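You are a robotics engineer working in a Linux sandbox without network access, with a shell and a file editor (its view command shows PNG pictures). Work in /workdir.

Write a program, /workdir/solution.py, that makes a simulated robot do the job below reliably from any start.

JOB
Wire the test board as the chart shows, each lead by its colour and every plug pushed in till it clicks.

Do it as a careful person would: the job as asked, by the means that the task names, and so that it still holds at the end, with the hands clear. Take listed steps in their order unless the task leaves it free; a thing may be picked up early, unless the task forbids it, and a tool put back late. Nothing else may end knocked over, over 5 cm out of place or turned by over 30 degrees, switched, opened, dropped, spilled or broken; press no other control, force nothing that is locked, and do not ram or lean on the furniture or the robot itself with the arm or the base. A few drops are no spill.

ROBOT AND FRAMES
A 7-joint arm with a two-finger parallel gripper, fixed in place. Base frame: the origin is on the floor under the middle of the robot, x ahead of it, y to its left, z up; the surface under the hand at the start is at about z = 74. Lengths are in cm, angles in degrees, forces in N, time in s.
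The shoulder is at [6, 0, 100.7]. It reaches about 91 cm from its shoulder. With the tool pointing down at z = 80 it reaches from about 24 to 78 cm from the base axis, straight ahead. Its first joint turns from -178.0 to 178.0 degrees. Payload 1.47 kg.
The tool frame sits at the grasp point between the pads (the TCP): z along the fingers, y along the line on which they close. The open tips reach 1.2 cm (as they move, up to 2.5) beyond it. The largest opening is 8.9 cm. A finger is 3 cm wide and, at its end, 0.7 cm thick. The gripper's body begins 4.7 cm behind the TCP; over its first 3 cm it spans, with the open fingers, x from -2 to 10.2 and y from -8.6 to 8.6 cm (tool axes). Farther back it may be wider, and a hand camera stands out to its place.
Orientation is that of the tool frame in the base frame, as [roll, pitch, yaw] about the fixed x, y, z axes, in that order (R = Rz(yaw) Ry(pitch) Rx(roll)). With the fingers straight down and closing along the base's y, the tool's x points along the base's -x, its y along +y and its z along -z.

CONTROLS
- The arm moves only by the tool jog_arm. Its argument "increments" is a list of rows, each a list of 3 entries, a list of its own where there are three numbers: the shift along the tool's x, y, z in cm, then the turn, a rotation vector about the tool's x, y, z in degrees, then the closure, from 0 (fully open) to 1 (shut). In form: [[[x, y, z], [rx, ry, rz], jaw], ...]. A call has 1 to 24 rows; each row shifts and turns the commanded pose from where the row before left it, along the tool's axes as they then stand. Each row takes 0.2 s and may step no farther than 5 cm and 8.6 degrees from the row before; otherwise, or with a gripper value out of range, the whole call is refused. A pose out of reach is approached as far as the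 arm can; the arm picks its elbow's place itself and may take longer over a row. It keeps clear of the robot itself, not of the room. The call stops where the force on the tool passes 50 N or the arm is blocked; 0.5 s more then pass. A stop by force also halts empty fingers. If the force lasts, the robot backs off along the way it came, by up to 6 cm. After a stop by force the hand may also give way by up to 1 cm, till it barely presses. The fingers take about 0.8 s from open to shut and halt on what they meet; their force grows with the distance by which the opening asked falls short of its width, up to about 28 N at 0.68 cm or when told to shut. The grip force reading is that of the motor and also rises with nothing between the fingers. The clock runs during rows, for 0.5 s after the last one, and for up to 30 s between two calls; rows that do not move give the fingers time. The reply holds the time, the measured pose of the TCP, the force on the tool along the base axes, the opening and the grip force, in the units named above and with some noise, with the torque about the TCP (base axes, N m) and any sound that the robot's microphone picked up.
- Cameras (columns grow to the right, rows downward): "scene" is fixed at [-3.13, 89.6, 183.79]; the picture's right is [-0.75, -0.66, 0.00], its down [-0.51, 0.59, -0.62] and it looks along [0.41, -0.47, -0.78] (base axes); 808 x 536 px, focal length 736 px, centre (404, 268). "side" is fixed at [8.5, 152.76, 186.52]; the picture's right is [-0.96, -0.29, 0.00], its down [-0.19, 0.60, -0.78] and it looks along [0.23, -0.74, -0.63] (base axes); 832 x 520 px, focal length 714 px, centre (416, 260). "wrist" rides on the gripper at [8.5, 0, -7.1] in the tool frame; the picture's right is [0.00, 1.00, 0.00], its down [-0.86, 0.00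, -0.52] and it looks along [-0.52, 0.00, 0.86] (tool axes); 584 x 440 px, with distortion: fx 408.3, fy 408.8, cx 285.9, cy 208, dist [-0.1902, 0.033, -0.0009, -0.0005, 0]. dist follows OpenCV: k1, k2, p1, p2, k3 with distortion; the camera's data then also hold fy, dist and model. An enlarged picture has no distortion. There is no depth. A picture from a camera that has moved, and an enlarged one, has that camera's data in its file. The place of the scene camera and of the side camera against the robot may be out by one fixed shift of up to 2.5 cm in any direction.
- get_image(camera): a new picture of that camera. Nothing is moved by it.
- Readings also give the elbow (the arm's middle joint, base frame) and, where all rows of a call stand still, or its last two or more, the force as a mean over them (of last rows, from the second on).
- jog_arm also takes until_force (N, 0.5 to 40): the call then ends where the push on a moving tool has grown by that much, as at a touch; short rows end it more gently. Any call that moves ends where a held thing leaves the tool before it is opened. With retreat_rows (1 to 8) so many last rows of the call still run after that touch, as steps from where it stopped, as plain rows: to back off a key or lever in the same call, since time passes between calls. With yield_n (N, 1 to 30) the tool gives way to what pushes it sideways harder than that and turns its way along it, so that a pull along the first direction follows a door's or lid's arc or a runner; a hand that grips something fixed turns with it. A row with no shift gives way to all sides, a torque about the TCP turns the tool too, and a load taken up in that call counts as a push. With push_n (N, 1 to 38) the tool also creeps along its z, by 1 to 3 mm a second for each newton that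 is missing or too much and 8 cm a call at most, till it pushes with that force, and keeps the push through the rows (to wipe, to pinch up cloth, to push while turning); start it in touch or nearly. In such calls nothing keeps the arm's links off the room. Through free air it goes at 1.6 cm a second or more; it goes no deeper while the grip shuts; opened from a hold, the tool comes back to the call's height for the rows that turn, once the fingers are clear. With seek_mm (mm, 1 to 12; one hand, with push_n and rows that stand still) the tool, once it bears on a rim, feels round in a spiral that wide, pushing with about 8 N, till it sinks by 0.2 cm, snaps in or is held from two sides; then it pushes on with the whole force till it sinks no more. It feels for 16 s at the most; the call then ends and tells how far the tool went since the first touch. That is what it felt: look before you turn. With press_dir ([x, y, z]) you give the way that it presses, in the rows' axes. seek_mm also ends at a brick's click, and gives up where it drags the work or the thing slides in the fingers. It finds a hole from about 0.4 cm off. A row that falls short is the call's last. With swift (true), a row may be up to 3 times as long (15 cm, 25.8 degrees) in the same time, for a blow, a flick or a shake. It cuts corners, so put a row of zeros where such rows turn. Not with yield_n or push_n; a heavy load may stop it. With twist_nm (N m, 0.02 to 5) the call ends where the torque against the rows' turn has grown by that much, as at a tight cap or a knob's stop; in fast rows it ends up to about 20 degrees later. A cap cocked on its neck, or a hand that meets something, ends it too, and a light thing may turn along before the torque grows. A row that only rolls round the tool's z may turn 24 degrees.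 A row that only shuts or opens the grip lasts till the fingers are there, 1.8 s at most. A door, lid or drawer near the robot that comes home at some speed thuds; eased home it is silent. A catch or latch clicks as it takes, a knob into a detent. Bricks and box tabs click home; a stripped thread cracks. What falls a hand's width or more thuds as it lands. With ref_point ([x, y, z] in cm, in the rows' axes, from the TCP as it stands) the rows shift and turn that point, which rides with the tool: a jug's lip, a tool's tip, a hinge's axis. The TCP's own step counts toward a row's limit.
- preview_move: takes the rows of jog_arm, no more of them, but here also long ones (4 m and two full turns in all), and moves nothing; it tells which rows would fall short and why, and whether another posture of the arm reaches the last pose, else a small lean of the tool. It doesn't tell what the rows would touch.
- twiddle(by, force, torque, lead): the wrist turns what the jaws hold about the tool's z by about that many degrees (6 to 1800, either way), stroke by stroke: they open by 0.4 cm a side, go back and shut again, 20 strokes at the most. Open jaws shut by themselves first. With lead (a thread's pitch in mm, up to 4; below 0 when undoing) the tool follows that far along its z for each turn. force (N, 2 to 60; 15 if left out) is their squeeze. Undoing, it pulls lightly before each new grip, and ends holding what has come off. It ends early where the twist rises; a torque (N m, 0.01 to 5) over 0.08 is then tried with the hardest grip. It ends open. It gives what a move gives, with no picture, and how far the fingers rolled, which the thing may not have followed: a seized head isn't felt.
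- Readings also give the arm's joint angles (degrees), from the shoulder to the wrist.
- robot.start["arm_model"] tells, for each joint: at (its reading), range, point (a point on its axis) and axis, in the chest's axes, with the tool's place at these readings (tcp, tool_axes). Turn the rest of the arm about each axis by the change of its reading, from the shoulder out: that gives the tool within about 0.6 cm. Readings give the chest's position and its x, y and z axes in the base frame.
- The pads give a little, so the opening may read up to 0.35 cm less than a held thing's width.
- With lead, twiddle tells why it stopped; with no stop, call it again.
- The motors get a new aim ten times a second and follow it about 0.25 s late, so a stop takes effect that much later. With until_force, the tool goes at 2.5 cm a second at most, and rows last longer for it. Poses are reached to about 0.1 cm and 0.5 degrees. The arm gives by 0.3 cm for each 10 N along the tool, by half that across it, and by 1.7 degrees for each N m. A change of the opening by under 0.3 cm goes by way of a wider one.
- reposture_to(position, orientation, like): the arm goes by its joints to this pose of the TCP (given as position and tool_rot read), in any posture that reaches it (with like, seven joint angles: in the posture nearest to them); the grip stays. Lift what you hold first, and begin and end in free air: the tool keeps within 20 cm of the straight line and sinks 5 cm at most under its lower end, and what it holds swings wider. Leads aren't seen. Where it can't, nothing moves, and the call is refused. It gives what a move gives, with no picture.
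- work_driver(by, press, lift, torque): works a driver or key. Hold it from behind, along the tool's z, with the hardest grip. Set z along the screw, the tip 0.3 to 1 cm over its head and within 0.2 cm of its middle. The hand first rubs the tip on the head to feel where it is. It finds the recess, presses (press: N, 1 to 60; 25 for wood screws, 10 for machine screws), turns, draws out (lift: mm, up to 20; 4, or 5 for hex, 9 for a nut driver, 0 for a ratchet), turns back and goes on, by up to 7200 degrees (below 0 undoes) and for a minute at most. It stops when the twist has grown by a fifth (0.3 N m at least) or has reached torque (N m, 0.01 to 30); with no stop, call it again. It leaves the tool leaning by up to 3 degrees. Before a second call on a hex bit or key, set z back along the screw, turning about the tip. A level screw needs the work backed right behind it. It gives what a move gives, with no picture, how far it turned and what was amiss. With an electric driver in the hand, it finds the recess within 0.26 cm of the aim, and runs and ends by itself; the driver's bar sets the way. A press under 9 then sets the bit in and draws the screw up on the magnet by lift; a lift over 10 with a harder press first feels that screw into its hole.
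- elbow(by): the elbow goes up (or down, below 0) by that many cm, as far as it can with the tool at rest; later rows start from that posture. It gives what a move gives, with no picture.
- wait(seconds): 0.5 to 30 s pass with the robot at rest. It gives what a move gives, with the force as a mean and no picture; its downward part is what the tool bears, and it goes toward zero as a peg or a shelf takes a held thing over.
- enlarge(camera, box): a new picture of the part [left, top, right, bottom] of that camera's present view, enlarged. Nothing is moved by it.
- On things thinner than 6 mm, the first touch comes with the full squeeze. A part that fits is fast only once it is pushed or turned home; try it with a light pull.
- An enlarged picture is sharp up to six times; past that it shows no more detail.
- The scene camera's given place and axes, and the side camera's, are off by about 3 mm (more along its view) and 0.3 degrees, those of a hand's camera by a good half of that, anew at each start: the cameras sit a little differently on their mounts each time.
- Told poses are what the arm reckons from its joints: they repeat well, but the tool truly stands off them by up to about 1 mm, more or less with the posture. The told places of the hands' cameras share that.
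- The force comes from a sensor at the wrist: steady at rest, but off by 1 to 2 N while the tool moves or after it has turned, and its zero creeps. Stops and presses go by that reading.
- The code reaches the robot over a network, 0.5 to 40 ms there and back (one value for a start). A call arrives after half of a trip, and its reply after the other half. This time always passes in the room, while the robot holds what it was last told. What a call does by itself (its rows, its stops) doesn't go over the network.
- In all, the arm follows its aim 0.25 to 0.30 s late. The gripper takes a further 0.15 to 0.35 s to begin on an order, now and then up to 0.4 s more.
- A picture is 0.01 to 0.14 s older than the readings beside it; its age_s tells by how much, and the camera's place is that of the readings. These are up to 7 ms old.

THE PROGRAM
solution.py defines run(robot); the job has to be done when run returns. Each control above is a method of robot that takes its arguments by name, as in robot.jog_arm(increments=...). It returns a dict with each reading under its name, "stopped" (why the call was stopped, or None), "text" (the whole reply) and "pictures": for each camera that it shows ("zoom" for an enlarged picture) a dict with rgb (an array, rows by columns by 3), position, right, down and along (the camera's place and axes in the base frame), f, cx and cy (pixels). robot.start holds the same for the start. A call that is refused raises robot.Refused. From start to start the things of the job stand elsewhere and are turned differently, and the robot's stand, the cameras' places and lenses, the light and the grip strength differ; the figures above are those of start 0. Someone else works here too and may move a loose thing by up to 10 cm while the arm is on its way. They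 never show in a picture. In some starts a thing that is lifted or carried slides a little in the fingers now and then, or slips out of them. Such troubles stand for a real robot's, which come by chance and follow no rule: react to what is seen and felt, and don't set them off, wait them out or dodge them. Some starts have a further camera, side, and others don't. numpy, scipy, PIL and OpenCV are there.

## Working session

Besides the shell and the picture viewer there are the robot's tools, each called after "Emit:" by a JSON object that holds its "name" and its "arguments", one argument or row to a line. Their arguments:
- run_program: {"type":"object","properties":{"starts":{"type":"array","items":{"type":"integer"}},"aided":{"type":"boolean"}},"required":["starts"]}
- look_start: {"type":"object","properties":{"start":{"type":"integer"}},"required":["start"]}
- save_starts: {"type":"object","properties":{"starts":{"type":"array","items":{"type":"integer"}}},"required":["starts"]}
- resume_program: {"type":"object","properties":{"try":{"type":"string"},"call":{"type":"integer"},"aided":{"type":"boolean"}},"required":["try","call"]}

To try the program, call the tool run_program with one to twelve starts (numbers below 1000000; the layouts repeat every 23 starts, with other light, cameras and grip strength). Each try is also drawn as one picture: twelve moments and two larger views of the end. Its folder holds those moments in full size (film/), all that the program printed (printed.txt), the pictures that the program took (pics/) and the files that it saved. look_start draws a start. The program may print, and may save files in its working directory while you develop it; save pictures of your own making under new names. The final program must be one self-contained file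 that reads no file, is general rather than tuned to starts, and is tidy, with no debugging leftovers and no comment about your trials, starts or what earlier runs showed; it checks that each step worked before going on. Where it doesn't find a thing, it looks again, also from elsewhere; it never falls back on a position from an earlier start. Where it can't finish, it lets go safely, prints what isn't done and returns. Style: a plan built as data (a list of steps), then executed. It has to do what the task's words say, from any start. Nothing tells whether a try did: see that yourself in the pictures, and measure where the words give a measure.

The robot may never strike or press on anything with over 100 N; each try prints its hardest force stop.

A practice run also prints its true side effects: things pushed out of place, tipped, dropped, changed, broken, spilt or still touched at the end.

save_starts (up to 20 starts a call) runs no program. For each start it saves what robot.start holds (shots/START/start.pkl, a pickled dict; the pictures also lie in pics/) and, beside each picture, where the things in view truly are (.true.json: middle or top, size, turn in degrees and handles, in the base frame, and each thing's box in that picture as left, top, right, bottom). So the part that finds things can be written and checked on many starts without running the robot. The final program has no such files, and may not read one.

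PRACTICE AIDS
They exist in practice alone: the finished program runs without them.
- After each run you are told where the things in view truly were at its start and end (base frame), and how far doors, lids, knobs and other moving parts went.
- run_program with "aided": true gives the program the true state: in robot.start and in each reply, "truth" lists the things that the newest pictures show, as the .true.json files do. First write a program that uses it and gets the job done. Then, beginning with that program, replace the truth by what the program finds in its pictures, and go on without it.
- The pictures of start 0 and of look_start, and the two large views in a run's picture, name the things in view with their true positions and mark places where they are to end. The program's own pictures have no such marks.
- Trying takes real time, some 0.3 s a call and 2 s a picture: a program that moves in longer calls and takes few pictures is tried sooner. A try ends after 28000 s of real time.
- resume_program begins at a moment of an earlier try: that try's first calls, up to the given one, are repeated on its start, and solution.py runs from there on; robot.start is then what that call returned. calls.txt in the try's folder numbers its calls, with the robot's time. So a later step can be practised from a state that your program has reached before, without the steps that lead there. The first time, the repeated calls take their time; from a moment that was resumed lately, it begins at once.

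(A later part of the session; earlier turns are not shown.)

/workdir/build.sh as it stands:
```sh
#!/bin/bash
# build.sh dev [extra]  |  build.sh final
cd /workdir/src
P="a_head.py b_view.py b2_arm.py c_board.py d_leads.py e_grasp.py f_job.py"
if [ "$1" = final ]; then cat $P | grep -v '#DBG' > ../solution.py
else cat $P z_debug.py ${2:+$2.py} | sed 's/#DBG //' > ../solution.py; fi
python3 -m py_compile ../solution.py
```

```bash
cd /workdir; cat src/d_leads.py
```

```text
# ---------------------------------------------------------------- finding the leads

def hand_parts(opening):
    """The corners of the hand's convex parts, in the tool frame: first those that the camera sees."""
    gap, parts = opening / 2, []
    for side in (-1, 1):
        plate = ((-FINGER_HALF_WIDTH, gap, -1.6), (FINGER_HALF_WIDTH, gap + FINGER_THICKNESS, FINGER_TIP))
        rib = ((-0.9, gap, -2.4), (0.9, gap + 1.3, 1.55))
        link = [(x, gap + y, z) for x in (-0.7, 0.7) for y, z in ((0, -2.2), (1.5, -1.3), (5.1, -4.3), (5.1, -5.4), (0, -5.4))]
        parts += [corners * [1, side, 1] for corners in (box_corners(plate), box_corners(rib), np.array(link))]
    body = [(x * reach, y, z) for x in (-1, 1) for y in (-5.1, 5.1) for reach, z in ((2.8, -4.7), (3.8, -15))]
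    camera = [(x, y, z) for y in (-1.4, 1.4) for x, z in ((9.5, -6.6), (10.8, -8.7), (8.8, -9.9), (2, -11), (2, -8.5))]
    return parts + [np.array(body), np.array(camera), box_corners(((-5.5, -3, -12), (0, 3, -8.2))),
                    box_corners(((-5.5, -5.5, -32), (5.5, 5.5, -15)))]


class LeadView(View):
    """A wrist picture with a map for each lead colour; what the hand or the board hides is unknown."""

    def __init__(self, picture, frame, offset, tool, opening, holding=False):
        super().__init__(picture, frame, offset)
        self.pixels_per_cm = self.K[0, 0] / max(self.camera.p[2], 8.0)
        self.hand = self.cover([tool.apply(part) for part in hand_parts(opening)[:6]])
        board = self.cover([box_corners(box) for box in BOARD_BOXES])
        self.hidden = cv2.dilate(np.uint8(board), np.ones((5, 5))) | cv2.dilate(np.uint8(self.hand), np.ones((9, 9)))
        rgb = smooth(self.rgb, 0.6)
        table = self.cover([grid((x, x + 4), (y, y + 6), [0]).reshape(-1, 3)
                            for x in range(-21, -1, 4) for y in range(-42, 42, 6)]) & (self.hidden == 0)
        tint = np.median(rgb[table if table.sum() > 2000 else ~self.hand], axis=0)
        self.even = rgb * (TABLE_TINT / np.maximum(tint, 1)).astype(np.float32)
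        self.maps, saturation, value = hue_maps(self.even)
        pale = smooth(self.contrast("white"), 0.7)
        ground = self.widely(np.where(self.hidden, 9, pale),
                             lambda small: ndimage.maximum_filter(ndimage.minimum_filter(small, 15) * (small < 0.6), 17))
        warm = cv2.dilate(np.maximum(self.maps["red"], self.maps["yellow"]), np.ones((5, 5)))
        self.maps["white"] = (ramp(pale - np.maximum(ground, 0.04), 0.07, 0.17) * ramp(saturation, 0.24, 0.14)
                              * ramp(value, 0.45, 0.6) * (1 - warm))
        self.maps["any"] = np.max(list(self.maps.values()), axis=0)
        self.maps["dark"] = ramp(value, 0.42, 0.28)
        bulk = np.max([self.widely(np.maximum(self.maps[colour], self.maps["white"]) * (self.hidden == 0),
                                   lambda small: ndimage.maximum_filter(smooth(small, 4.8), 13)) for colour in HUES], axis=0)
        self.bulky = (bulk > 0.72) & (self.maps["any"] > 0.5) & (self.hidden == 0)
        if holding:
            self.hidden[:] = 0

    def widely(self, image, action):
        """The image with a wide filter run over a copy that has four pixels to the centimetre."""
        shrink = 4 / self.pixels_per_cm
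        small = cv2.resize(image.astype(np.float32), None, fx=shrink, fy=shrink, interpolation=cv2.INTER_AREA)
        return cv2.resize(action(small), image.shape[::-1])

    def read(self, name, points):
        """A map's values at these points, or NaN where they are out of sight."""
        return np.where(self.sample(self.hidden, points, 1.0) > 0, np.nan, self.sample(self.maps[name], points))

    def contrast(self, colour):
        """An image that is bright for this colour and mixes evenly across its edges."""
        return self.even @ np.array(CONTRASTS[colour], np.float32)


def mean_seen(values, unseen, axis=None):
    """The mean of the values that are not NaN, drawn toward `unseen` where there are few."""
    return (np.nansum(values, axis) + 0.5 * unseen) / (np.sum(~np.isnan(values), axis) + 0.5)


def plug_scores(views, colour, centres, axes):
    """How much the pictures look like a plug of this colour at each of these poses."""
    def at(name, xs, ys):
        points = centres[:, None] + np.einsum("nij,kj->nki", axes, grid(xs, ys, [0]).reshape(-1, 3))
        return np.concatenate([view.read(name, points) for view in views], axis=1)

    body = (np.linspace(-1.25, 1.25, 5), (-0.45, 0, 0.45))
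    inside = mean_seen(0.6 * at(colour, *body) + 0.4 * at("any", *body), 0, 1)
    outside = mean_seen(np.c_[at(colour, (-1, 0, 1), (-1.35, 1.35)), at(colour, (-2.1, 2.1), (-0.7, 0.7))], 0.5, 1)
    boot = mean_seen(at("dark", (-1.85, -2.15), [0]), 0.3, 1) - 0.5 * mean_seen(at("dark", (1.85, 2.15), [0]), 0.3, 1)
    cable = mean_seen(at(colour, (-2.9, -3.3), [0]), 0.3, 1) - mean_seen(at(colour, (2.9, 3.3), [0]), 0.3, 1)
    return inside - outside + 0.3 * boot + 0.15 * cable


def body_surface():
    """Points on the rounded corners of a plug's body."""
    shares = np.linspace(0, 1, 4)
    octant = unit(grid(shares, shares, shares).reshape(-1, 3)[1:])
    return (box_corners(((-1,) * 3, (1,) * 3))[:, None] * (BODY - BODY_ROUNDING + BODY_ROUNDING * octant)).reshape(-1, 3)


BODY_SURFACE = body_surface()


def outline_edges(view, colour, pose, span, count=56):
    """Points on a plug's outline, their normals in the picture, and the edge pixels found near them."""
    pixels = view.project(pose.apply(BODY_SURFACE))
    ring = cv2.convexHull(pixels.astype(np.float32), returnPoints=False).ravel()
    ring = np.r_[ring, ring[0]]
    length = np.r_[0, np.cumsum(np.linalg.norm(np.diff(pixels[ring], axis=0), axis=1))]
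    marks = (np.arange(count) + 0.5) * length[-1] / count
    points = np.stack([np.interp(marks, length, values) for values in BODY_SURFACE[ring].T], axis=1)
    normals = unit(np.diff(pixels[ring], axis=0)[np.searchsorted(length, marks) - 1] @ [[0, -1], [1, 0]])
    scale = view.K[0, 0] / np.linalg.norm(pose.p - view.camera.p)
    steps = np.arange(-span * scale - 2, span * scale + 2.1, 0.5)
    lines = view.project(pose.apply(points))[:, None] + steps[:, None] * normals[:, None]

    def profile(image, outside):
        return ndimage.map_coordinates(image, [lines[..., 1], lines[..., 0]], order=1, cval=outside, output=np.float32)

    own = profile(view.maps[colour], 0.0)
    fall = -ndimage.gaussian_filter1d(profile(view.contrast(colour), 0.0), 2.0, axis=1, order=1, mode="nearest")
    gate = ndimage.maximum_filter1d(own, 13, axis=1) * (1.2 - ndimage.minimum_filter1d(own, 13, axis=1))
    best = np.argmax(fall * gate * np.exp(-0.5 * (steps / steps[-1]) ** 2), axis=1)
    rows = np.arange(count)
    good = ((fall * gate)[rows, best] > 0.012) & (best > 0) & (best < len(steps) - 1)
    good &= profile(view.hidden, 1.0).max(axis=1) == 0
    return points[good], normals[good] / scale, lines[rows, best][good]


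def fit_plug(views, colour, start, spread, spans=(0.5, 0.3, 0.15)):
    """Fit a plug's outline; spread is how far it may shift along its own axes and turn about them.

    Returns the pose and the number of outline points that agree with it."""
    def pose(v):
        return start @ Pose(v[:3], turn(v[3:], 1.0))

    def errors(v):
        here = pose(v)
        return np.concatenate([np.sum((view.project(here.apply(points)) - pixels) * normals, axis=1)
                               for view, (points, normals, pixels) in zip(views, edges)])

    values, spread = np.zeros(6), np.array(spread, float)
    for span in spans:
        edges = [outline_edges(view, colour, pose(values), span) for view in views]
        for _ in range(2):
            weights = 0.35 / np.hypot(errors(values), 0.2 * span)
            values = least_squares(lambda v: np.r_[errors(v) * weights, v / spread], values, x_scale=spread, max_nfev=4).x
    return pose(values), int(np.sum(np.abs(errors(values)) < 0.08))


def fit_lying(views, colour, start):
    """Fit a loose plug: flat on the table, unless the pictures clearly show it raised or tilted."""
    raised, support = fit_plug(views, colour, start, (1, 1, 0.5, 8, 6, 15))
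    flat, flat_support = fit_plug(views, colour, Pose(np.r_[raised.p[:2], BODY[2]], turn(Z, raised.heading)),
                                  (1, 1, 0.02, 0.5, 0.5, 15), (0.3, 0.15))
    if raised.p[2] < BODY[2] + 0.1 or support < 1.15 * flat_support + 3:
        return flat, flat_support
    return raised, support


@dataclass
class Plug:
    colour: str
    pose: Pose
    socket: str = None

    def points(self):
        """Points all over it, pin and boot included."""
        body = grid(np.linspace(-1.35, 1.35, 7), (-0.5, 0, 0.5), (-0.5, 0.5)).reshape(-1, 3)
        return self.pose.apply(np.r_[body, grid((-2.3, -1.8, 1.8, 2.2), [0], [0]).reshape(-1, 3)])


def find_seated(views):
    """The plugs that stick in sockets."""
    found = []
    for socket in SOCKETS:
        pose = seat(socket)
        score, colour = max((plug_scores(views, c, pose.p[None], pose.R[None])[0], c) for c in COLOURS)
        if score > 0.7:
            found.append(Plug(colour, pose, socket))
    return found


def find_loose(views, colour, seated, clutter):
    """The loose plugs of one colour."""
    plugs = [plug for plug in seated if plug.colour == colour]
    if len(plugs) > 1:
        return []
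    headings = np.array([turn(Z, heading) for heading in range(0, 360, 12)])
    heights = np.array([0.7, 1.1, 1.6, 2.2, 3.0, 4.0, 5.0])
    shifts = grid((-0.5, 0, 0.5), (-0.5, 0, 0.5), [0]).reshape(-1, 3)
    seeds = []
    for view in views:
        solid = smooth(view.maps[colour] * (view.hidden == 0), 0.4 * view.pixels_per_cm)
        peaks = (solid > 0.48) & (solid == ndimage.maximum_filter(solid, int(1.5 * view.pixels_per_cm)))
        for row, column in np.argwhere(peaks):
            ray = view.rays([column, row])[0]
            line = view.camera.p + ray * ((heights - view.camera.p[2]) / ray[2])[:, None]
            if box_distance(line[0], LEAD_ZONE) < 0:
                backing = mean_seen(np.array([v.read(colour, line) for v in views]), 0, 0) - 0.04 * heights
                seeds.append((solid[row, column] + backing.max(), line[np.argsort(-backing)[:3]]))
    tried, found = [], []
    for _, line in sorted(seeds, key=lambda seed: -seed[0])[:30]:
        if any(np.linalg.norm(line[0] - point) < 0.8 for point in tried):
            continue
        tried.append(line[0])
        centres = np.repeat((line[:, None] + shifts).reshape(-1, 3), len(headings), axis=0)
        axes = np.tile(headings, (len(centres) // len(headings), 1, 1))
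        scores = plug_scores(views, colour, centres, axes) - 0.03 * centres[:, 2]
        best = np.argmax(scores)
        if scores[best] > 0.7 and all(np.linalg.norm(centres[best] - pose.p) > 1.0 for _, pose in found):
            pose, support = fit_lying(views, colour, Pose(centres[best], axes[best]))
            score = plug_scores(views, colour, pose.p[None], pose.R[None])[0]
            if score > (0.8 if clutter.query(pose.p)[0] > 2.5 else 1.1) and support >= 15:
                found.append((score, pose))
    for _, pose in sorted(found, key=lambda item: -item[0]):
        if len(plugs) < 2 and all(np.linalg.norm(pose.p - plug.pose.p) > 1.3 for plug in plugs):
            plugs.append(Plug(colour, pose))
    return [plug for plug in plugs if plug.socket is None]


def trace_cable(views, colour, plugs):
    """Points along the middle of a cable: each ridge pixel is put at the height where the views agree."""
    heights = np.arange(CABLE_RADIUS, 6.5, 0.15)
    bodies = [plug.pose.apply(BODY_SURFACE * 1.15) for plug in plugs if plug.colour == colour]
    ridges = [smooth(view.maps[colour], 0.13 * view.pixels_per_cm) for view in views]
    cloud = []
    for view, ridge in zip(views, ridges):
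        depth = smooth(ndimage.distance_transform_edt(ridge > 0.35), 0.7)
        crest = (depth > 0.9) & (depth >= ndimage.maximum_filter(depth, 3) - 0.25) & (view.hidden == 0) & ~view.cover(bodies)
        pixels = np.argwhere(crest)[::2, ::-1]
        if len(pixels):
            rays = view.rays(pixels)
            lines = view.camera.p + rays[:, None] * ((heights - view.camera.p[2]) / rays[:, 2:])[..., None]
            votes = np.array([np.fmax(other.sample(other_ridge, lines), 0.6 * other.read("any", lines))
                              + 0 * other.read(colour, lines)
                              for other, other_ridge in zip(views, ridges) if other is not view])
            agreement = mean_seen(votes, 0.5, 0) - 0.03 * heights
            best = np.argmax(agreement, axis=1)
            cloud.append(lines[np.arange(len(lines)), best][agreement.max(axis=1) > 0.4])
    cloud = np.concatenate(cloud + [np.zeros((0, 3))])
    cloud = cloud[box_distance(cloud, LEAD_ZONE) < 0]
    if len(cloud) < 10:
        return cloud
    _, neighbours = cKDTree(cloud[:, :2]).query(cloud[:, :2], 10)
    cloud = cloud[np.abs(cloud[:, 2] - np.median(cloud[neighbours, 2], axis=1)) < 0.35]
    cloud = cloud[cKDTree(cloud).query_ball_point(cloud, 0.6, return_length=True) >= 4]
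    return cloud[np.unique(np.round(cloud / 0.25), axis=0, return_index=True)[1]]


def find_clutter(views):
    """Points on coloured things that are too bulky to belong to a lead."""
    points = [np.full((1, 3), 1e3)]
    for view in views:
        if view.bulky[::5, ::5].any():
            rays = view.rays(5 * np.argwhere(view.bulky[::5, ::5])[:, ::-1])
            points.append(view.camera.p + rays * (1.5 - view.camera.p[2]) / rays[:, 2:])
    return np.concatenate(points)


class Scene:
    """The plugs and cables that a set of pictures shows."""

    def __init__(self, views):
        self.clutter = find_clutter(views)
        clutter = cKDTree(self.clutter)
        self.seated = find_seated(views)
        self.loose = [plug for colour in COLOURS for plug in find_loose(views, colour, self.seated, clutter)]
        self.plugs = self.seated + self.loose
        traces = {colour: trace_cable(views, colour, self.plugs) for colour in COLOURS}
        self.cables = {colour: points[clutter.query(points)[0] > 1.5] for colour, points in traces.items()}
```

```bash
cd /workdir; cat src/e_grasp.py
```

```text
# ---------------------------------------------------------------- choosing grasps

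@functools.lru_cache(maxsize=None)
def hand_points(opening):
    """Points along the edges of the hand's parts, in the tool frame."""
    points = []
    for corners in hand_parts(opening):
        for i, j in {tuple(sorted(edge)) for face in ConvexHull(corners).simplices
                     for edge in itertools.combinations(face, 2)}:
            gap = 0.7 if corners[:, 2].max() > -7 else 2.0
            points.append(np.linspace(corners[i], corners[j], int(np.linalg.norm(corners[i] - corners[j]) / gap) + 2))
    points = np.concatenate(points)
    return points[np.unique(np.round(points / 0.3), axis=0, return_index=True)[1]]


def board_distance(points):
    """How far each point is from the board and the chart; exact where they are near."""
    distance = -points[..., 0] + BASE_PLATE[0][0]
    near = distance < 1.5
    close = points[near]
    distance[near] = np.min([box_distance(close, box) for box in BOARD_BOXES]
                            + [box_distance(CHART.local(close), CHART_SHEET)], axis=0)
    return distance


def clearance(tool, opening):
    return board_distance(tool.apply(hand_points(round(opening, 1)))).min()


def obstacles(scene, colour, around, spare):
    """Points near a place, with their weights; the lead's own parts within `spare` of it are left out."""
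    groups = [(scene.clutter, 2.0, None)] + [(points, 1.0, name) for name, points in scene.cables.items()]
    groups += [(plug.points(), 3.0 if plug.socket else 2.0, plug.colour) for plug in scene.plugs]
    points, weights = [], []
    for group, weight, name in groups:
        distance = np.linalg.norm((group - around)[:, :2], axis=1)
        points.append(group[(distance < 8) & (distance > (spare if name == colour else -1))])
        weights.append(np.full(len(points[-1]), weight))
    return np.concatenate(points), np.concatenate(weights)


def crowding(places, axes, openings, points, weights):
    """For each hand pose, how badly the fingers would land on these points or shut on them."""
    if not len(points):
        return np.zeros(len(places))
    x, y, z = np.moveaxis((points[None] - places[:, None]) @ axes, -1, 0)
    x, y = np.abs(x), np.abs(y) - openings[:, None] / 2
    plate = np.minimum(FINGER_HALF_WIDTH - x, FINGER_TIP - z)
    caught = np.minimum(plate, -y)
    touched = np.max([np.minimum(plate, np.minimum(y, FINGER_THICKNESS - y)),
                      np.minimum(np.minimum(0.9 - x, 1.55 - z), np.minimum(y, 1.3 - y)),
                      np.minimum(np.minimum(0.7 - x, -0.2 - 0.8 * y - z), np.minimum(y, 5.1 - y))], axis=0)
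    return (3.0 * (weights * ramp(caught, -0.3, 0.1)).max(axis=1)
            + 2.0 * (weights * ramp(touched, -0.4, 0.1)).max(axis=1))


def place_hands(target, options):
    """Hand poses astride a target, for rows of (heading, lean, roll, opening, tip height, ahead, aside).

    The tip height is that of the fingers' lowest corner over the table; ahead is how far their
    front corners lie beyond the target's middle."""
    heading, lean, roll, opening, height, ahead, aside = options.T
    axes = Rotation.from_euler("ZXY", np.c_[heading, roll, -lean], degrees=True).as_matrix() * [1, -1, -1]
    forward = np.c_[np.cos(np.radians(heading)), np.sin(np.radians(heading)), 0 * heading]
    sag = np.abs(axes[:, 2, 0]) * FINGER_HALF_WIDTH + np.abs(axes[:, 2, 1]) * (opening / 2 + FINGER_THICKNESS)
    rules = np.stack([np.tile(Z, (len(options), 1)), forward, axes[:, :, 1]], axis=1)
    wanted = np.c_[height + sag - target[2], ahead - FINGER_HALF_WIDTH * np.sum(axes[:, :, 0] * forward, axis=1), aside]
    tips = target + np.linalg.solve(rules, wanted[..., None])[..., 0]
    return tips - FINGER_TIP * axes[:, :, 2], axes


def bite(places, axes, sides):
    """For each hand pose, the share of the two given sets of points that the worse pad covers."""
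    x, _, z = np.moveaxis((sides.reshape(-1, 3)[None] - places[:, None]) @ axes, -1, 0)
    covered = ramp(np.abs(x), 1.6, 1.3) * ramp(z, FINGER_TIP, FINGER_TIP - 0.25)
    return covered.reshape(len(places), 2, -1).mean(axis=2).min(axis=1)


@dataclass
class Grasp:
    cost: float
    colour: str
    tool: Pose
    opening: float
    plug: Plug = None  # None for a pinch of the cable
    socket: str = None  # None if the hold only serves to shift the lead


def first_feasible(arm, costs, places, axes, openings, also=lambda index: True):
    """The cheapest hand pose that is in reach and keeps off the board, as (cost, index), or None."""
    best, solved = None, 0
    for index in np.argsort(costs)[:2500]:
        if costs[index] > (best[0] if best else 30) or solved > 40:
            break
        tool = Pose(places[index], axes[index])
        room = clearance(tool, openings[index])
        cost = costs[index] + 3 * max(0.0, 0.55 - room)
        if room > 0.12 and (best is None or cost < best[0]) and clearance(withdrawn(tool), openings[index]) > 0.12:
            solved += 1
            if arm.reaches(tool) and arm.reaches(withdrawn(tool)) and also(index):
                best = (cost, index)
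    return best


def withdrawn(tool, distance=3.5):
    return tool.shifted(-distance * tool.R[:, 2])


def tool_at_socket(socket, held, back=0.0, up=0.0):
    """The tool pose that puts a held plug in line with a socket, so far short of home."""
    return seat(socket).shifted(np.array([-back, 0.0, up])) @ held.inverse()


def can_insert(arm, socket, held):
    home = tool_at_socket(socket, held)
    return clearance(home, RELEASE_OPENING) > 0.05 and arm.reaches(home) and arm.reaches(tool_at_socket(socket, held, 4, 3))


def squared(held):
    """A held plug's pose as the flat pads leave it: midway between them and parallel to them."""
    x = unit(held.R[:, 0] * [1, 0, 1])
    return Pose(held.p * [1, 0, 1], np.c_[x, -Y, np.cross(x, -Y)])


def lies_under(scene, plug):
    """Whether another lead lies across this plug."""
    points, _ = obstacles(scene, plug.colour, plug.pose.p, 9.0)
    x, y, z = plug.pose.local(points).T
    return np.sum((np.abs(x) < 2.3) & (np.abs(y) < 0.6) & (z > 0.4) & (z < 3.0)) >= 3


def plug_grasp(arm, scene, plug, socket, rng, noise):
    """The best grasp of a plug: one that can seat it in this socket, or else one that can shift it."""
    pose = plug.pose
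    tilt = np.degrees(np.arcsin(pose.R[2, 1]))
    heights = [0.05, 0.5, 0.75] if pose.p[2] < 1.5 else [max(0.05, pose.p[2] - drop) for drop in (1.3, 0.7, 0.2)]
    turned = {0: (28, 20, 12, 3), 180: (3, 15)}
    options = np.array([(pose.heading + flip, lean + pose.pitch * (-1 if flip else 1), roll, opening, height, ahead, aside)
                        for flip, leans in turned.items() for lean in leans
                        for roll in (0, -7, 7, -13, 13, -19, 19, -24, 24, -29, 29)
                        for opening, aside in ((2.8, 0), (2.1, 0), (2.1, -0.15), (2.1, 0.15))
                        for height in heights for ahead in (1.1, 0.5, -0.3, 2.2, 3.1)
                        if lean < 15 or abs(roll) < 15])
    places, axes = place_hands(pose.p, options)
    sides = np.array([grid(np.linspace(-1.3, 1.3, 7), [y], np.linspace(-0.5, 0.55, 6)) for y in (-0.7, 0.7)])
    hold = bite(places, axes, pose.apply(sides.reshape(2, -1, 3)))
    options, places, axes, hold = (values[hold > 0.05] for values in (options, places, axes, hold))
    heading, lean, roll, opening, height, ahead, aside = options.T
    flipped = heading != pose.heading
    skew = np.abs(roll - np.where(flipped, -tilt, tilt))
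    seats = ~flipped & (ahead < 1.2) & (hold > 0.2) & (skew < 10) & (lean - pose.pitch > 8)
    costs = (crowding(places, axes, opening, *obstacles(scene, plug.colour, pose.p, 4.0))
             + 3.0 * ~seats + 6 * np.maximum(0.33 - hold, 0) + 0.04 * skew + 0.015 * np.abs(lean - 22)
             + 0.5 * (2.8 - opening) + 1.5 * np.abs(aside) + 0.2 * np.abs(ahead - 1.1) + noise * rng.random(len(hold)))

    def held(index):
        return squared(Pose(places[index], axes[index]).inverse() @ pose)

    fits = np.flatnonzero(seats)
    verdicts = {}
    for index in fits:
        key = (lean[index], height[index], ahead[index])
        if key not in verdicts:
            verdicts[key] = can_insert(arm, socket, held(index))
        if not verdicts[key]:
            seats[index], costs[index] = False, costs[index] + 3.0
    best = first_feasible(arm, costs, places, axes, opening)
    if best is None:
        return None
    cost, index = best
    return Grasp(cost + 1.5 * lies_under(scene, plug), plug.colour, Pose(places[index], axes[index]), opening[index],
                 plug, socket if seats[index] else None)


def resting_place(arm, scene, colour, start, held, anchor, rng):
    """A tool pose that lays a held plug on a free spot, where it can be grasped well; None if there is none."""
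    spots = grid(np.arange(-18, -7.4, 0.75), np.clip(start.p[1] + np.arange(-12, 8.1, 1.0) * np.sign(start.R[1, 0]), -34, 34),
                 [BODY[2]]).reshape(-1, 3)
    found = []
    for spot in spots:
        way = np.linalg.norm((spot - start.p)[:2])
        if way < 2.5 or (anchor is not None and np.linalg.norm(spot - anchor) > CABLE_LENGTH - 2):
            continue
        points, weights = obstacles(scene, colour, spot, 9.0)
        for swing in (0, -25, 25, -55, 55):
            x, y, z = Pose(spot, turn(Z, start.heading + swing)).local(points).T
            gap = np.maximum(np.abs(x + 0.3) - 2.4, np.abs(y) - 0.7)
            bother = weights * (ramp(gap, 0.7, 0.1) + ramp(gap, 2.2, 1.2) * np.where(z > -0.1, 1.0, 0.3))
            across = abs(np.cos(np.radians(start.heading + swing)))
            cost = (bother.max(initial=0) + 0.07 * way + 0.015 * abs(swing) + 0.3 * rng.random()
                    + 0.5 * max(0.0, spot[0] + 8.5) + 1.5 * (across > 0.8 and np.cos(np.radians(start.heading + swing)) < 0))
            found.append((cost, spot, swing))
    for _, spot, swing in sorted(found, key=lambda item: item[0])[:60]:
        lying = Pose(spot, turn(Z, start.heading + swing))
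        tool = lying @ held.inverse()
        regrasp = Pose(spot + 3 * Z, hand_axes(lying.heading, 12))
        if clearance(tool, RELEASE_OPENING) > 0.5 and arm.reaches(tool) and arm.reaches(regrasp):
            return tool
    return None
```

```bash
cd /workdir; cat src/f_job.py src/z_debug.py
```

```text
# ---------------------------------------------------------------- the job

class Wirer:
    """The steps of the job, and what they have found out so far."""

    def __init__(self, robot):
        self.robot, self.arm = robot, Arm(robot)
        self.mount = tool_pose(robot.start).inverse() @ View(robot.start["pictures"]["wrist"]).camera
        self.rng = np.random.default_rng(0)
        self.face_pictures = []
        self.wiring = {}  # colour: its two sockets, the left one first
        self.clicked = {}  # socket: the colour of the plug that clicked into it
        self.setbacks = dict.fromkeys(COLOURS, 0)
        self.scene = None

    # ---- looking

    def outlook(self, camera, target):
        """A tool pose in reach from which the wrist camera looks at a target from about this place."""
        arm, camera, target = self.arm, np.array(camera, float), np.array(target, float)
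        outward = unit((camera - arm.frame.local(arm.kinematics.shoulder)) * [1, 1, 0])
        facing = np.degrees(np.arctan2(outward[1], outward[0]))
        for shift, share in itertools.product((0, 3, -3, 6, -6, 9, -9, 13, -13, 17, -17), (0, 0.5, 1)):
            place = camera + shift * outward
            along = unit(target - place)
            down = unit(np.cross(along, turn(Z, share * facing) @ -Y))
            tool = Pose(place, np.c_[np.cross(down, along), down, along]) @ self.mount.inverse()
            joints = arm.kinematics.solve(arm.frame @ tool)
            if joints is not None and joints[3] < 158 and clearance(tool, FULL_OPENING) > 4:
                return tool
        return None

    def pictures_from(self, stations):
        """Go to each (camera place, target) in turn and yield a wrist picture from there."""
        for camera, target in stations:
            tool = self.outlook(camera, target)
            if tool is not None:
                self.arm.travel(tool)
                yield self.arm.picture()

    def lead_view(self, picture, holding=False):
        arm = self.arm
        return LeadView(picture, arm.frame, arm.camera_offset, arm.pose, arm.opening, holding)

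    def close_view(self, point, reach, holding=False):
        """An enlarged wrist picture of what lies within reach of a point."""
        arm, start = self.arm, self.robot.start["pictures"]["wrist"]
        view = View(start)
        view.camera = arm.pose @ self.mount
        size = np.array(view.rgb.shape[1::-1])
        half = np.minimum(size / size[1] * reach * start["f"] / np.linalg.norm(point - view.camera.p), size / 2)
        middle = np.clip(view.project(point), half, size - half)
        return self.lead_view(arm.picture(np.r_[middle - half, middle + half]), holding)

    def rise(self):
        """Take the empty hand up and away from the board."""
        arm = self.arm
        here = arm.pose
        if here.p[2] < SAFE_HEIGHT - 1:
            arm.move(Pose(np.array([min(here.p[0], -7.0), here.p[1], SAFE_HEIGHT]), here.R))

    def survey(self, jitter=0.0):
        arm = self.arm
        self.rise()
        arm.jaw = 1.0
        arm.stay()
        stations = [(np.array(camera) + jitter * self.rng.uniform(-1, 1, 3), target) for camera, target in SURVEY]
        if arm.pose.p[1] < 0:
            stations.reverse()
        views = [self.lead_view(picture) for picture in self.pictures_from(stations)]
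        self.scene = Scene(views)
        #DBG debug_scene(self, views)

    # ---- finding the board and the chart

    def spot_board(self):
        """Find the board roughly with the room's cameras, or failing that by looking round."""
        arm, start = self.arm, self.robot.start
        table = Pose(np.r_[arm.kinematics.shoulder[:2], TABLE_HEIGHT_GUESS])
        fixed = [name for name in start["pictures"] if name != "wrist"]
        pictures = [start["pictures"][name] for name in fixed]
        for azimuth in (0, 45, 90, -45, -90, None):
            for picture in pictures:
                score, pose = match_block_tops([View(picture)], table, 90, 1.0, np.arange(-180, 180, 4))
                if score > 0.65:
                    arm.frame = pose
                    return
            if azimuth is not None:
                arm.travel(Pose(table.apply(turn(Z, azimuth) @ [36, 0, 42]), hand_axes(azimuth, 45)))
                pictures = [arm.picture()] + [self.robot.get_image(camera=name)["pictures"][name] for name in fixed]
        raise Trouble("the test board was not found")

    def measure_board(self):
        """Find the wrist camera's true place, and then the board's exact pose from its sockets."""
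        arm = self.arm
        here = arm.pose
        if here.p[0] > -6:
            arm.move(Pose(np.array([-6.0, here.p[1], max(here.p[2], 28.0)]), here.R))
        arm.set_opening(FULL_OPENING)
        offsets = []
        for shift in (0, 4, -4):
            stations = [((-7, shift, 42), (-4, shift, 0)), ((-22, 12 + shift, 27), (-5, 12 + shift, 0)),
                        ((-22, shift - 12, 27), (-5, shift - 12, 0))]
            pictures = []
            for picture in self.pictures_from(stations):
                pictures.append(picture)
                offsets.append(camera_offset(picture, tool_pose(arm.reading)))
            offsets = [offset for offset in offsets if offset is not None]
            if offsets:
                arm.camera_offset = np.median(offsets, axis=0)
            _, rough = match_block_tops(self.views(pictures), Pose(), 5, 0.35, np.arange(-12, 12.1, 1.0))
            arm.frame = arm.frame @ rough
            found, exact = fit_board(self.views(pictures[1:]))
            #DBG log("board", offsets, rough.p, exact.p, exact.heading, found)
            if len(found) >= 8:
                arm.frame = arm.frame @ exact
                self.face_pictures = pictures[1:]
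                return
        raise Trouble("the board's sockets were not found")

    def views(self, pictures):
        return [View(picture, self.arm.frame, self.arm.camera_offset) for picture in pictures]

    def study_chart(self):
        stations = [((-14 + back, aside, 48), (11, aside, 17)) for back, aside in ((0, 0), (-4, 4), (2, -4), (-6, 0))]
        for picture in self.pictures_from(stations):
            rows = read_chart(self.views([picture])[0], self.views(self.face_pictures))
            if rows:
                self.wiring = {colour: sorted((device, letter), key=SOCKETS.get, reverse=True)
                               for device, colour, letter in rows}
                return
        raise Trouble("the chart could not be read")

    # ---- deciding what to take next

    def open_sockets(self, colour):
        return [socket for socket in self.wiring[colour] if self.clicked.get(socket) != colour]

    def anchor(self, colour):
        """Where the lead's cable leaves the plug that is already in, if one is."""
        done = [socket for socket in self.wiring[colour] if self.clicked.get(socket) == colour]
        return seat(done[0]).apply([-BODY[0] - BOOT_LENGTH, 0, 0]) if done else None

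    def choose_grasp(self):
        """The next grasp: plugs that lie against the board come first, then half-wired leads, then near ones."""
        options = []
        for plug in self.scene.loose:
            sockets = self.open_sockets(plug.colour)
            mates = [other for other in self.scene.loose if other.colour == plug.colour and other is not plug]
            if not sockets:
                continue
            socket = sockets[0] if plug.pose.p[1] > (mates[0].pose.p[1] if mates else 0) else sockets[-1]
            urge = 0.1 * max(other.pose.p[0] for other in [plug] + mates) + 2.0 * (len(sockets) == 1)
            urge += 6.0 * (board_distance(plug.pose.p[None])[0] < 6.3)
            if mates:
                urge -= 0.05 * max(0.0, CABLE_LENGTH - np.linalg.norm(mates[0].pose.p - seat(socket).p))
            options.append((self.setbacks[plug.colour] - urge, plug, socket))
        best = None
        for handicap, plug, socket in sorted(options, key=lambda option: option[0]):
            if best is None or handicap < best[0]:
                grasp = plug_grasp(self.arm, self.scene, plug, socket, self.rng, min(0.5 * self.setbacks[plug.colour], 1.5))
                #DBG log("option", plug.colour, plug.pose.p, round(plug.pose.heading), round(handicap, 2), grasp and (round(grasp.cost, 2), grasp.socket))
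                if grasp and (best is None or handicap + grasp.cost < best[0]):
                    best = (handicap + grasp.cost, grasp)

    # ---- handling a plug

    def reach_for(self, grasp):
        """Bring the open fingers to just short of the grasp."""
        arm, near = self.arm, withdrawn(grasp.tool)
        for height in (SAFE_HEIGHT, 15.0, 11.0):
            above = Pose(np.r_[near.p[:2], max(height, near.p[2])], near.R)
            if arm.reaches(above) and clearance(above, grasp.opening) > 0.5:
                break
        arm.travel(above)
        arm.jaw = 1 - grasp.opening / FULL_OPENING
        self.free_move(near.shifted(1.5 * Z), step=3.0)
        self.free_move(near, step=0.6)

    def free_move(self, *goals, **options):
        stopped = self.arm.move(*goals, **options)
        if stopped:
            raise Trouble(f"a move was stopped: {stopped}")

    def take(self, grasp):
        """Shut the fingers on a plug; returns its pose in the tool frame."""
        arm, plug = self.arm, grasp.plug
        self.reach_for(grasp)
        view = self.close_view(plug.pose.p, 5.0)
        pose, support = fit_plug([view], plug.colour, plug.pose, (0.5, 0.5, 0.05, 1, 1, 10))
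        score = plug_scores([view], plug.colour, pose.p[None], pose.R[None])[0]
        #DBG debug_fit("near", view, plug.colour, pose, plug.pose, support, score)
        if score < 0.7 or np.linalg.norm(pose.p - plug.pose.p) > 0.8:
            raise Trouble(f"the {plug.colour} plug is not where it was seen")
        swing = turn(Z, wrap(pose.heading - plug.pose.heading))
        tool = Pose(np.r_[pose.p[:2], plug.pose.p[2]] + swing @ (grasp.tool.p - plug.pose.p), swing @ grasp.tool.R)
        if clearance(tool, grasp.opening) < 0.05:
            tool = grasp.tool
        self.free_move(withdrawn(tool, 2.0), step=1.0)
        arm.move(tool, step=0.25, until_force=3.0)
        if np.linalg.norm(arm.pose.p - tool.p) > 0.45:
            raise Trouble(f"the fingers met something beside the {plug.colour} plug")
        arm.set_opening(0)
        if not 1.2 < arm.opening < 1.85:
            raise Trouble(f"the fingers shut to {arm.opening} cm on the {plug.colour} plug")
        return arm.pose.inverse() @ pose

    def look_in_hand(self, colour, held):
        """The plug's pose in the tool frame, as the wrist camera now shows it."""
        arm = self.arm
        if arm.opening < 1.0:
            raise Trouble(f"the {colour} plug slipped out")
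        expected = arm.pose @ held
        view = self.close_view(expected.p, 3.4, holding=True)
        pose, support = fit_plug([view], colour, expected, (0.6, 0.08, 0.4, 2, 10, 2), (0.9, 0.5, 0.25, 0.12))
        #DBG debug_fit("hand", view, colour, pose, expected, support, arm.opening)
        return (arm.pose.inverse() @ pose) if support >= 25 else None

    def carry(self, *goals):
        """Move a held plug gently, keeping the hand off the board."""
        arm = self.arm
        stopped = arm.move(*goals, step=0.5, until_force=7.0)
        if stopped or arm.opening < 0.2:
            raise Trouble(f"carrying was cut short: {stopped}")

    def route(self, start, goal):
        """Waypoints between two tool poses, bowed away from the board as far as the hand needs."""
        poses = self.arm.path(start, goal, 2.0)
        shares = np.arange(1, len(poses) + 1) / len(poses)
        for bow in np.arange(0, 12, 1.5):
            bowed = [pose.shifted(-bow * np.sqrt(np.sin(np.pi * share) + 1e-9) * X) for pose, share in zip(poses, shares)]
            if all(clearance(pose, 1.5) > 1.0 for pose in bowed[:-1]):
                break
        return bowed

    def lift(self, plug, height):
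        """Raise a plug, drawing it back along its cable and away from the board."""
        here = self.arm.pose
        back = -unit(plug.pose.R[:, 0] * [1, 1, 0])
        back[0] = min(back[0], 0.0) if plug.pose.p[0] > -10 else back[0]
        out = -X * np.clip(plug.pose.p[0] + 8, 0, 3)
        rise = max(height - plug.pose.p[2], 1.0) * Z
        if lies_under(self.scene, plug):
            self.carry(here.shifted(3.5 * back + 0.3 * Z), here.shifted(4 * back + out + rise))
        else:
            self.carry(here.shifted(0.3 * out + 0.8 * Z), here.shifted(2.5 * back + out + rise))

    def let_go(self):
        arm = self.arm
        arm.set_opening(max(RELEASE_OPENING, arm.opening + 0.5))
        arm.move(withdrawn(arm.pose), step=1.2)

    def lay_down(self, plug, held):
        """Lay the held plug on a free spot."""
        arm = self.arm
        start = Pose(plug.pose.p, turn(Z, (arm.pose @ held).heading))
        tool = resting_place(arm, self.scene, plug.colour, start, held, self.anchor(plug.colour), self.rng)
        if tool is None:
            raise Trouble(f"there is no free spot for the {plug.colour} plug")
        self.carry(*self.route(arm.pose, Pose(np.r_[tool.p[:2], arm.pose.p[2]], tool.R)))
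        arm.move(tool.shifted(0.1 * Z), step=0.3, until_force=3.0)
        self.let_go()

    def push_home(self, colour, socket, held):
        """Bring the held plug to its socket and push till it clicks; returns None then, else how it is held."""
        arm = self.arm
        self.carry(*self.route(arm.pose, tool_at_socket(socket, held, 3.5, CARRY_HEIGHT - SOCKET_HEIGHT)))
        for up in (0.0, 0.0, 0.35, -0.35):
            self.carry(tool_at_socket(socket, held, 3.0, 0.3))
            seen = self.look_in_hand(colour, held)
            if seen is None:
                break
            held = squared(seen)
            if not can_insert(arm, socket, held):
                break
            self.carry(tool_at_socket(socket, held, PIN_LENGTH + 0.8, up))
            arm.sounds.clear()
            arm.move(tool_at_socket(socket, held, 0.1, up), step=0.2, until_force=4.0)
            #DBG log("touch", (arm.pose @ held).p - seat(socket).p)
            arm.stay(3, push_n=30.0, seek_mm=5.0, press_dir=(arm.pose.R.T @ X).tolist())
            #DBG log("pushed", (arm.pose @ held).apply([2.4, 0, 0]) - seat(socket).apply([2.4, 0, 0]), arm.sounds)
            if "snap" in " ".join(arm.sounds):
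                self.clicked[socket] = colour
                return None
            arm.move(arm.pose.shifted(-1.5 * X), step=0.3)
        return held

    def handle(self, grasp):
        """Take a plug and seat it, or lay it where it can be taken better."""
        plug, socket = grasp.plug, grasp.socket
        held = self.take(grasp)
        if socket and self.arm.opening < 1.5:
            self.lift(plug, CARRY_HEIGHT)
            held = self.push_home(plug.colour, socket, squared(held))
            if held is None:
                self.let_go()
                return
            self.setbacks[plug.colour] += 1
        else:
            self.lift(plug, 3.0)
        self.lay_down(plug, held)

    def recover(self):
        """Set down whatever the fingers hold, and let go."""
        arm = self.arm
        here = arm.pose
        if arm.jaw == 1.0 and arm.opening > 0.2 and here.p[2] > 3.5:
            out = Pose(np.array([min(here.p[0], -9.0), here.p[1], here.p[2]]), here.R)
            arm.move(out, step=0.5, until_force=6.0)
            arm.move(Pose(np.r_[arm.pose.p[:2], 2.5], here.R), step=0.4, until_force=3.0)
        self.let_go()

    def wire(self):
        """Seat one plug after another, looking at the table anew each time, till all are seen to be in."""
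        for _ in range(MOST_ROUNDS):
            self.survey()
            seen = {plug.socket: plug.colour for plug in self.scene.seated}
            #DBG log("seen", seen, "clicked", self.clicked)
            if not self.missing():
                return
            grasp = self.choose_grasp()
            if grasp is None:
                raise Trouble("no plug can be grasped")
            #DBG debug_grasp(grasp)
            try:
                self.handle(grasp)
            except Trouble as trouble:
                print(f"Starting over with the {grasp.colour} lead: {trouble}")
                self.setbacks[grasp.colour] += 1
                self.recover()
        raise Trouble("too many rounds")

    def missing(self):
        return [f"the {colour} lead is not in {socket}" for colour in self.wiring for socket in self.open_sockets(colour)]


PLAN = [
    ("find the board", Wirer.spot_board),
    ("measure its sockets", Wirer.measure_board),
    ("read the chart", Wirer.study_chart),
    ("plug in every lead", Wirer.wire),
    ("clear the hand", Wirer.rise),
]


def run(robot):
    #DBG robot = Logged(robot)
    wirer = Wirer(robot)
    for number, (_, step) in enumerate(PLAN):
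        try:
            step(wirer)
        except Trouble as trouble:
            print(f"Not done: {', '.join(name for name, _ in PLAN[number:-1])} ({trouble}).", *wirer.missing(), sep="\n")
            return
    print("The board is wired as the chart shows.")


import pickle, time
np.set_printoptions(precision=2, suppress=True, linewidth=200)
_LOG = {"n": 0, "t": 0.0, "f": None, "last": None}
COL = {'red': (0, 0, 255), 'yellow': (0, 220, 255), 'green': (0, 200, 0), 'blue': (255, 80, 0), 'white': (255, 255, 255)}
def log(*a):
    with open("log.txt", "a") as f:
        print("%d t%.0f" % (_LOG["n"], _LOG["t"]), *a, file=f)
def _bgr(rgb): return np.ascontiguousarray(np.clip(rgb, 0, 255).astype(np.uint8)[:, :, ::-1])
class Logged:
    def __init__(s, robot): s.r = robot; s.start = robot.start; s.Refused = robot.Refused; s.arm = None; s.calls = {}
    def __getattr__(s, name):
        def f(**k):
            _LOG["n"] += 1
            try: r = getattr(s.r, name)(**k)
            except s.r.Refused as e:
                log("  REFUSED", name, e); raise
            _LOG["t"] = r.get("time", _LOG["t"]); _LOG["last"] = r
            s.calls[_LOG["n"]] = {a: b for a, b in r.items() if a not in ("pictures", "text")}
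            if name not in ("get_image", "enlarge"):
                P = _LOG["arm"].frame.inverse() @ tool_pose(r) if "arm" in _LOG else tool_pose(r)
                log("  .", name[:4], len(k.get("increments", [])), {a: b for a, b in k.items() if a in ("until_force", "push_n")} or "", P.p,
                    "F", r["contact_force"], "o", r["opening"], "q", np.round(r["joint angles"]).astype(int), r.get("heard", ""), (r["stopped"] or "")[:110])
            return r
        return f
_init = Arm.__init__
def _arm_init(self, robot): _init(self, robot); _LOG["arm"] = self
Arm.__init__ = _arm_init
def draw_scene(S, V, k=10):
    P = grid(np.arange(6, -30, -1 / k), np.arange(46, -46, -1 / k), [0.3])[:, :, 0]
    im = np.zeros(P.shape[:2] + (3,), np.float32); best = np.full(P.shape[:2], 1e9)
    for v in V:
        d = np.linalg.norm(P - v.camera.p, axis=-1); d[v.sample(v.hand.astype(np.uint8), P, 1.) > 0] = 1e9; m = d < best; best[m] = d[m]; im[m] = v.colours(P[m], 0)
    im = _bgr(im * 0.6); px = lambda p: (int((46 - p[1]) * k), int((6 - p[0]) * k))
    for c, pts in S.cables.items():
        for p in pts: cv2.circle(im, px(p), 1, COL[c] if p[2] < 0.6 else (255, 0, 255) if p[2] < 1.2 else (255, 255, 0) if p[2] < 2.5 else (0, 128, 255), -1)
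    for g in S.plugs:
        q = g.pose.apply([[1.5, .7, 0], [2.4, 0, 0], [1.5, -.7, 0], [-1.5, -.7, 0], [-1.5, .7, 0]]); cv2.polylines(im, [np.array([px(p) for p in q])], True, COL[g.colour], 1)
        cv2.putText(im, g.socket or '%.1f' % g.pose.p[2], px(g.pose.p + [2, 1, 0]), 0, .4, (255, 255, 255))
    return im
def debug_scene(w, views):
    im = draw_scene(w.scene, views); cv2.putText(im, str(_LOG["n"]), (5, 20), 0, .7, (255, 255, 255))
    _LOG["im"] = (im, "scene_%03d.jpg" % _LOG["n"]); cv2.imwrite(_LOG["im"][1], im)
    a = w.arm
    pickle.dump(dict(frame=(a.frame.p, a.frame.R), off=a.camera_offset, calls=w.robot.calls, wiring=w.wiring,
                     start={k: v for k, v in w.robot.start.items() if k != "pictures"}), open("state.pkl", "wb"))
    log("SCENE", "; ".join("%s %s %d" % (g.colour, g.pose.p, g.pose.heading) for g in w.scene.loose))
def debug_grasp(g):
    R = g.tool.R
    log("GRASP", g.colour, g.socket, "cost %.2f" % g.cost, "o", g.opening, "tool", g.tool.p, "lean %.0f roll %.0f" % (np.degrees(np.arcsin(R[2, 0])), np.degrees(np.arcsin(-R[2, 1]))),
        "held", g.plug and g.tool.local(g.plug.pose.p))
    im, name = _LOG["im"]
    for part in hand_parts(g.opening)[0:6:3]:
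        q = g.tool.apply(part[part[:, 2] > 2])[[0, 1, 3, 2]]
        cv2.polylines(im, [np.array([(int((46 - p[1]) * 10), int((6 - p[0]) * 10)) for p in q])], True, (0, 0, 0), 2)
    cv2.imwrite(name, im)
def debug_fit(name, view, colour, pose, before, support, extra):
    d = before.inverse() @ pose
    log("FIT", name, colour, "shift", d.p, "turn", Rotation.from_matrix(d.R).as_rotvec(degrees=True), "support", support, extra)
    im = _bgr(view.rgb)
    for P, c in ((before, (255, 0, 255)), (pose, (0, 0, 0))):
        cv2.polylines(im, [cv2.convexHull(np.round(view.project(P.apply(BODY_SURFACE)) * 8).astype(np.int32))], True, c, 1, cv2.LINE_AA, 3)
    cv2.circle(im, tuple(int(a) for a in view.project(pose.apply([2.4, 0, 0]))), 3, (0, 0, 255), -1)
    cv2.putText(im, "%d %s" % (_LOG["n"], name), (5, 25), 0, .8, (255, 255, 255), 2)
    cv2.imwrite("fit_%03d_%s.jpg" % (_LOG["n"], name), im)
```

```bash
cd /workdir; ./build.sh dev; cat pr.sh; cat dev.py; cat t8.py; ls runs | tail -5; cat mont.py
```

```text
#!/bin/bash
sed -e 's/| joint angles[^|]*//; s/| allow[^|]*//; s/| ft_torque[^|]*//; s/| grasp_force[^|]*//; s/time: //; s/position: //; s/tool_rot: //' $1/printed.txt | cut -c1-${2:-400}
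import pickle,time,glob,os,sys,json
SRC=['a_head','b_view','b2_arm','c_board','d_leads','e_grasp','f_job']
_s=''.join(open(f'/workdir/src/{n}.py').read() for n in SRC if os.path.exists(f'/workdir/src/{n}.py'))
if os.environ.get('DBG'): _s=_s.replace('#DBG ','')
open('/tmp/_dev.py','w').write(_s)
exec(compile(_s,'/tmp/_dev.py','exec'))
np.set_printoptions(precision=2,suppress=True,linewidth=170)
from mont import mont
def bgr(rgb): return np.ascontiguousarray(np.clip(rgb,0,255).astype(np.uint8)[:,:,::-1])
from dev import *
class R: pass
for s in sys.argv[1:]:
    L=pickle.load(open(f'runs/011_start{s}/log.pkl','rb')); p,Rm,off=pickle.load(open(f'runs/011_start{s}/fit.pkl','rb')); F=Pose(p,Rm)
    V=[LeadView(q,F,off,F.inverse()@tool_pose(r),r['opening']) for n,q,r in L['pics'] if n=='survey']
    r=R(); r.start=pickle.load(open(f'shots/{s}/start.pkl','rb')); w=Wirer(r); w.arm.frame=F; S=w.scene=Scene(V)
    w.wiring=dict(red=['SCALE','C'],blue=['READER','B'],yellow=['A','VALVES'],green=['E','DOOR'],white=['D','LAMP'])
    print(s,[None if (o:=w.outlook(*st)) is None else (o@w.mount).p.round().tolist() for st in SURVEY+[((-14,0,48),(11,0,17)),((-7,0,42),(-4,0,0)),((-22,12,27),(-5,12,0)),((-22,-12,27),(-5,-12,0))]])
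    for g in S.loose:
        t=time.time(); G=plug_grasp(w.arm,S,g,w.wiring[g.colour][int(g.pose.p[1]<0)],w.rng,0)
        print('  ',g.colour,g.pose.p,round(g.pose.heading),G and ('%.2f'%G.cost,G.socket,G.opening,'lean %.0f roll %.0f'%(np.degrees(np.arcsin(G.tool.R[2,0])),np.degrees(np.arcsin(-G.tool.R[2,1]))),G.tool.local(g.pose.p)),'%.1fs'%(time.time()-t))
011_start15
011_start17
011_start2
011_start21
011_start9
import sys,cv2,numpy as np
def mont(files,out,cols,scale=1.0):
    ims=[cv2.imread(f) if isinstance(f,str) else f for f in files]
    ims=[cv2.resize(i,None,fx=scale,fy=scale,interpolation=cv2.INTER_AREA if scale<1 else cv2.INTER_CUBIC) for i in ims]
    h=max(i.shape[0] for i in ims);w=max(i.shape[1] for i in ims)
    rows=(len(ims)+cols-1)//cols
    M=np.zeros((rows*h,cols*w,3),np.uint8)
    for k,i in enumerate(ims):
        M[k//cols*h:k//cols*h+i.shape[0],k%cols*w:k%cols*w+i.shape[1]]=i
    cv2.imwrite(out,M)
if __name__=='__main__':
    mont(sys.argv[4:],sys.argv[1],int(sys.argv[2]),float(sys.argv[3]))
```

Emit:
{"name": "run_program", "arguments": {
  "starts": [0]
}}

```text
start 0: the program ran to its end; ended at 2000 s after 1096 calls; force stops 0; side effects: none; picture: runs/012_start0/film.png
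truly, at the start (base frame, cm): yellow lead middle [42.3, 19.7, 74.3]; yellow plug middle [40.7, 40.1, 74.7], turned -91.0 degrees; yellow plug middle [43.9, -0.7, 74.7], turned -74.0 degrees; white lead middle [43.6, 42.5, 74.3]; white plug middle [41.8, 62.9, 74.7], turned -79.0 degrees; white plug middle [45.4, 22.1, 74.7], turned -94.0 degrees; red lead middle [47.6, 24.6, 74.3]; red plug middle [42.0, 44.0, 74.7], turned -81.0 degrees; red plug middle [49.2, 4.3, 74.7], turned -117.0 degrees; green lead middle [49.3, 31.9, 74.3]; green plug middle [47.4, 52.3, 74.7], turned -33.0 degrees; green plug middle [51.3, 11.5, 74.7], turned -112.0 degrees; blue lead middle [56.5, 29.0, 74.3]; blue plug middle [55.7, 49.5, 74.7], turned -104.0 degrees; blue plug middle [57.2, 8.6, 74.7], turned -79.0 degrees; test board middle [65.7, 32.0, 81.5], turned -90.0 degrees
truly, at the end (base frame, cm): yellow lead middle [52.0, 30.3, 76.2]; yellow plug middle [60.2, 43.9, 78.0], turned -88.0 degrees; yellow plug middle [60.2, 20.3, 78.0], turned 123.0 degrees; white lead middle [51.4, 21.6, 76.4]; white plug middle [60.2, 30.5, 78.0], turned 85.0 degrees; white plug middle [60.2, 8.4, 78.1], turned 3.0 degrees; red lead middle [42.8, 28.2, 73.7]; red plug middle [32.2, 24.4, 60.9], turned 6.0 degrees; red plug middle [60.2, 34.9, 77.9], turned 126.0 degrees; green lead middle [51.0, 23.7, 75.9]; green plug middle [60.2, 26.1, 78.0], turned 90.0 degrees; green plug middle [60.2, 14.4, 77.9], turned 172.0 degrees; blue lead middle [51.7, 39.7, 76.8]; blue plug middle [60.1, 49.5, 78.0], turned 63.0 degrees; blue plug middle [60.2, 39.4, 77.9], turned -175.0 degrees; pan buffer middle [53.7, 77.5, 75.5], turned 180.0 degrees
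Not done: plug in every lead (no plug can be grasped).
the red lead is not in SCALE
```

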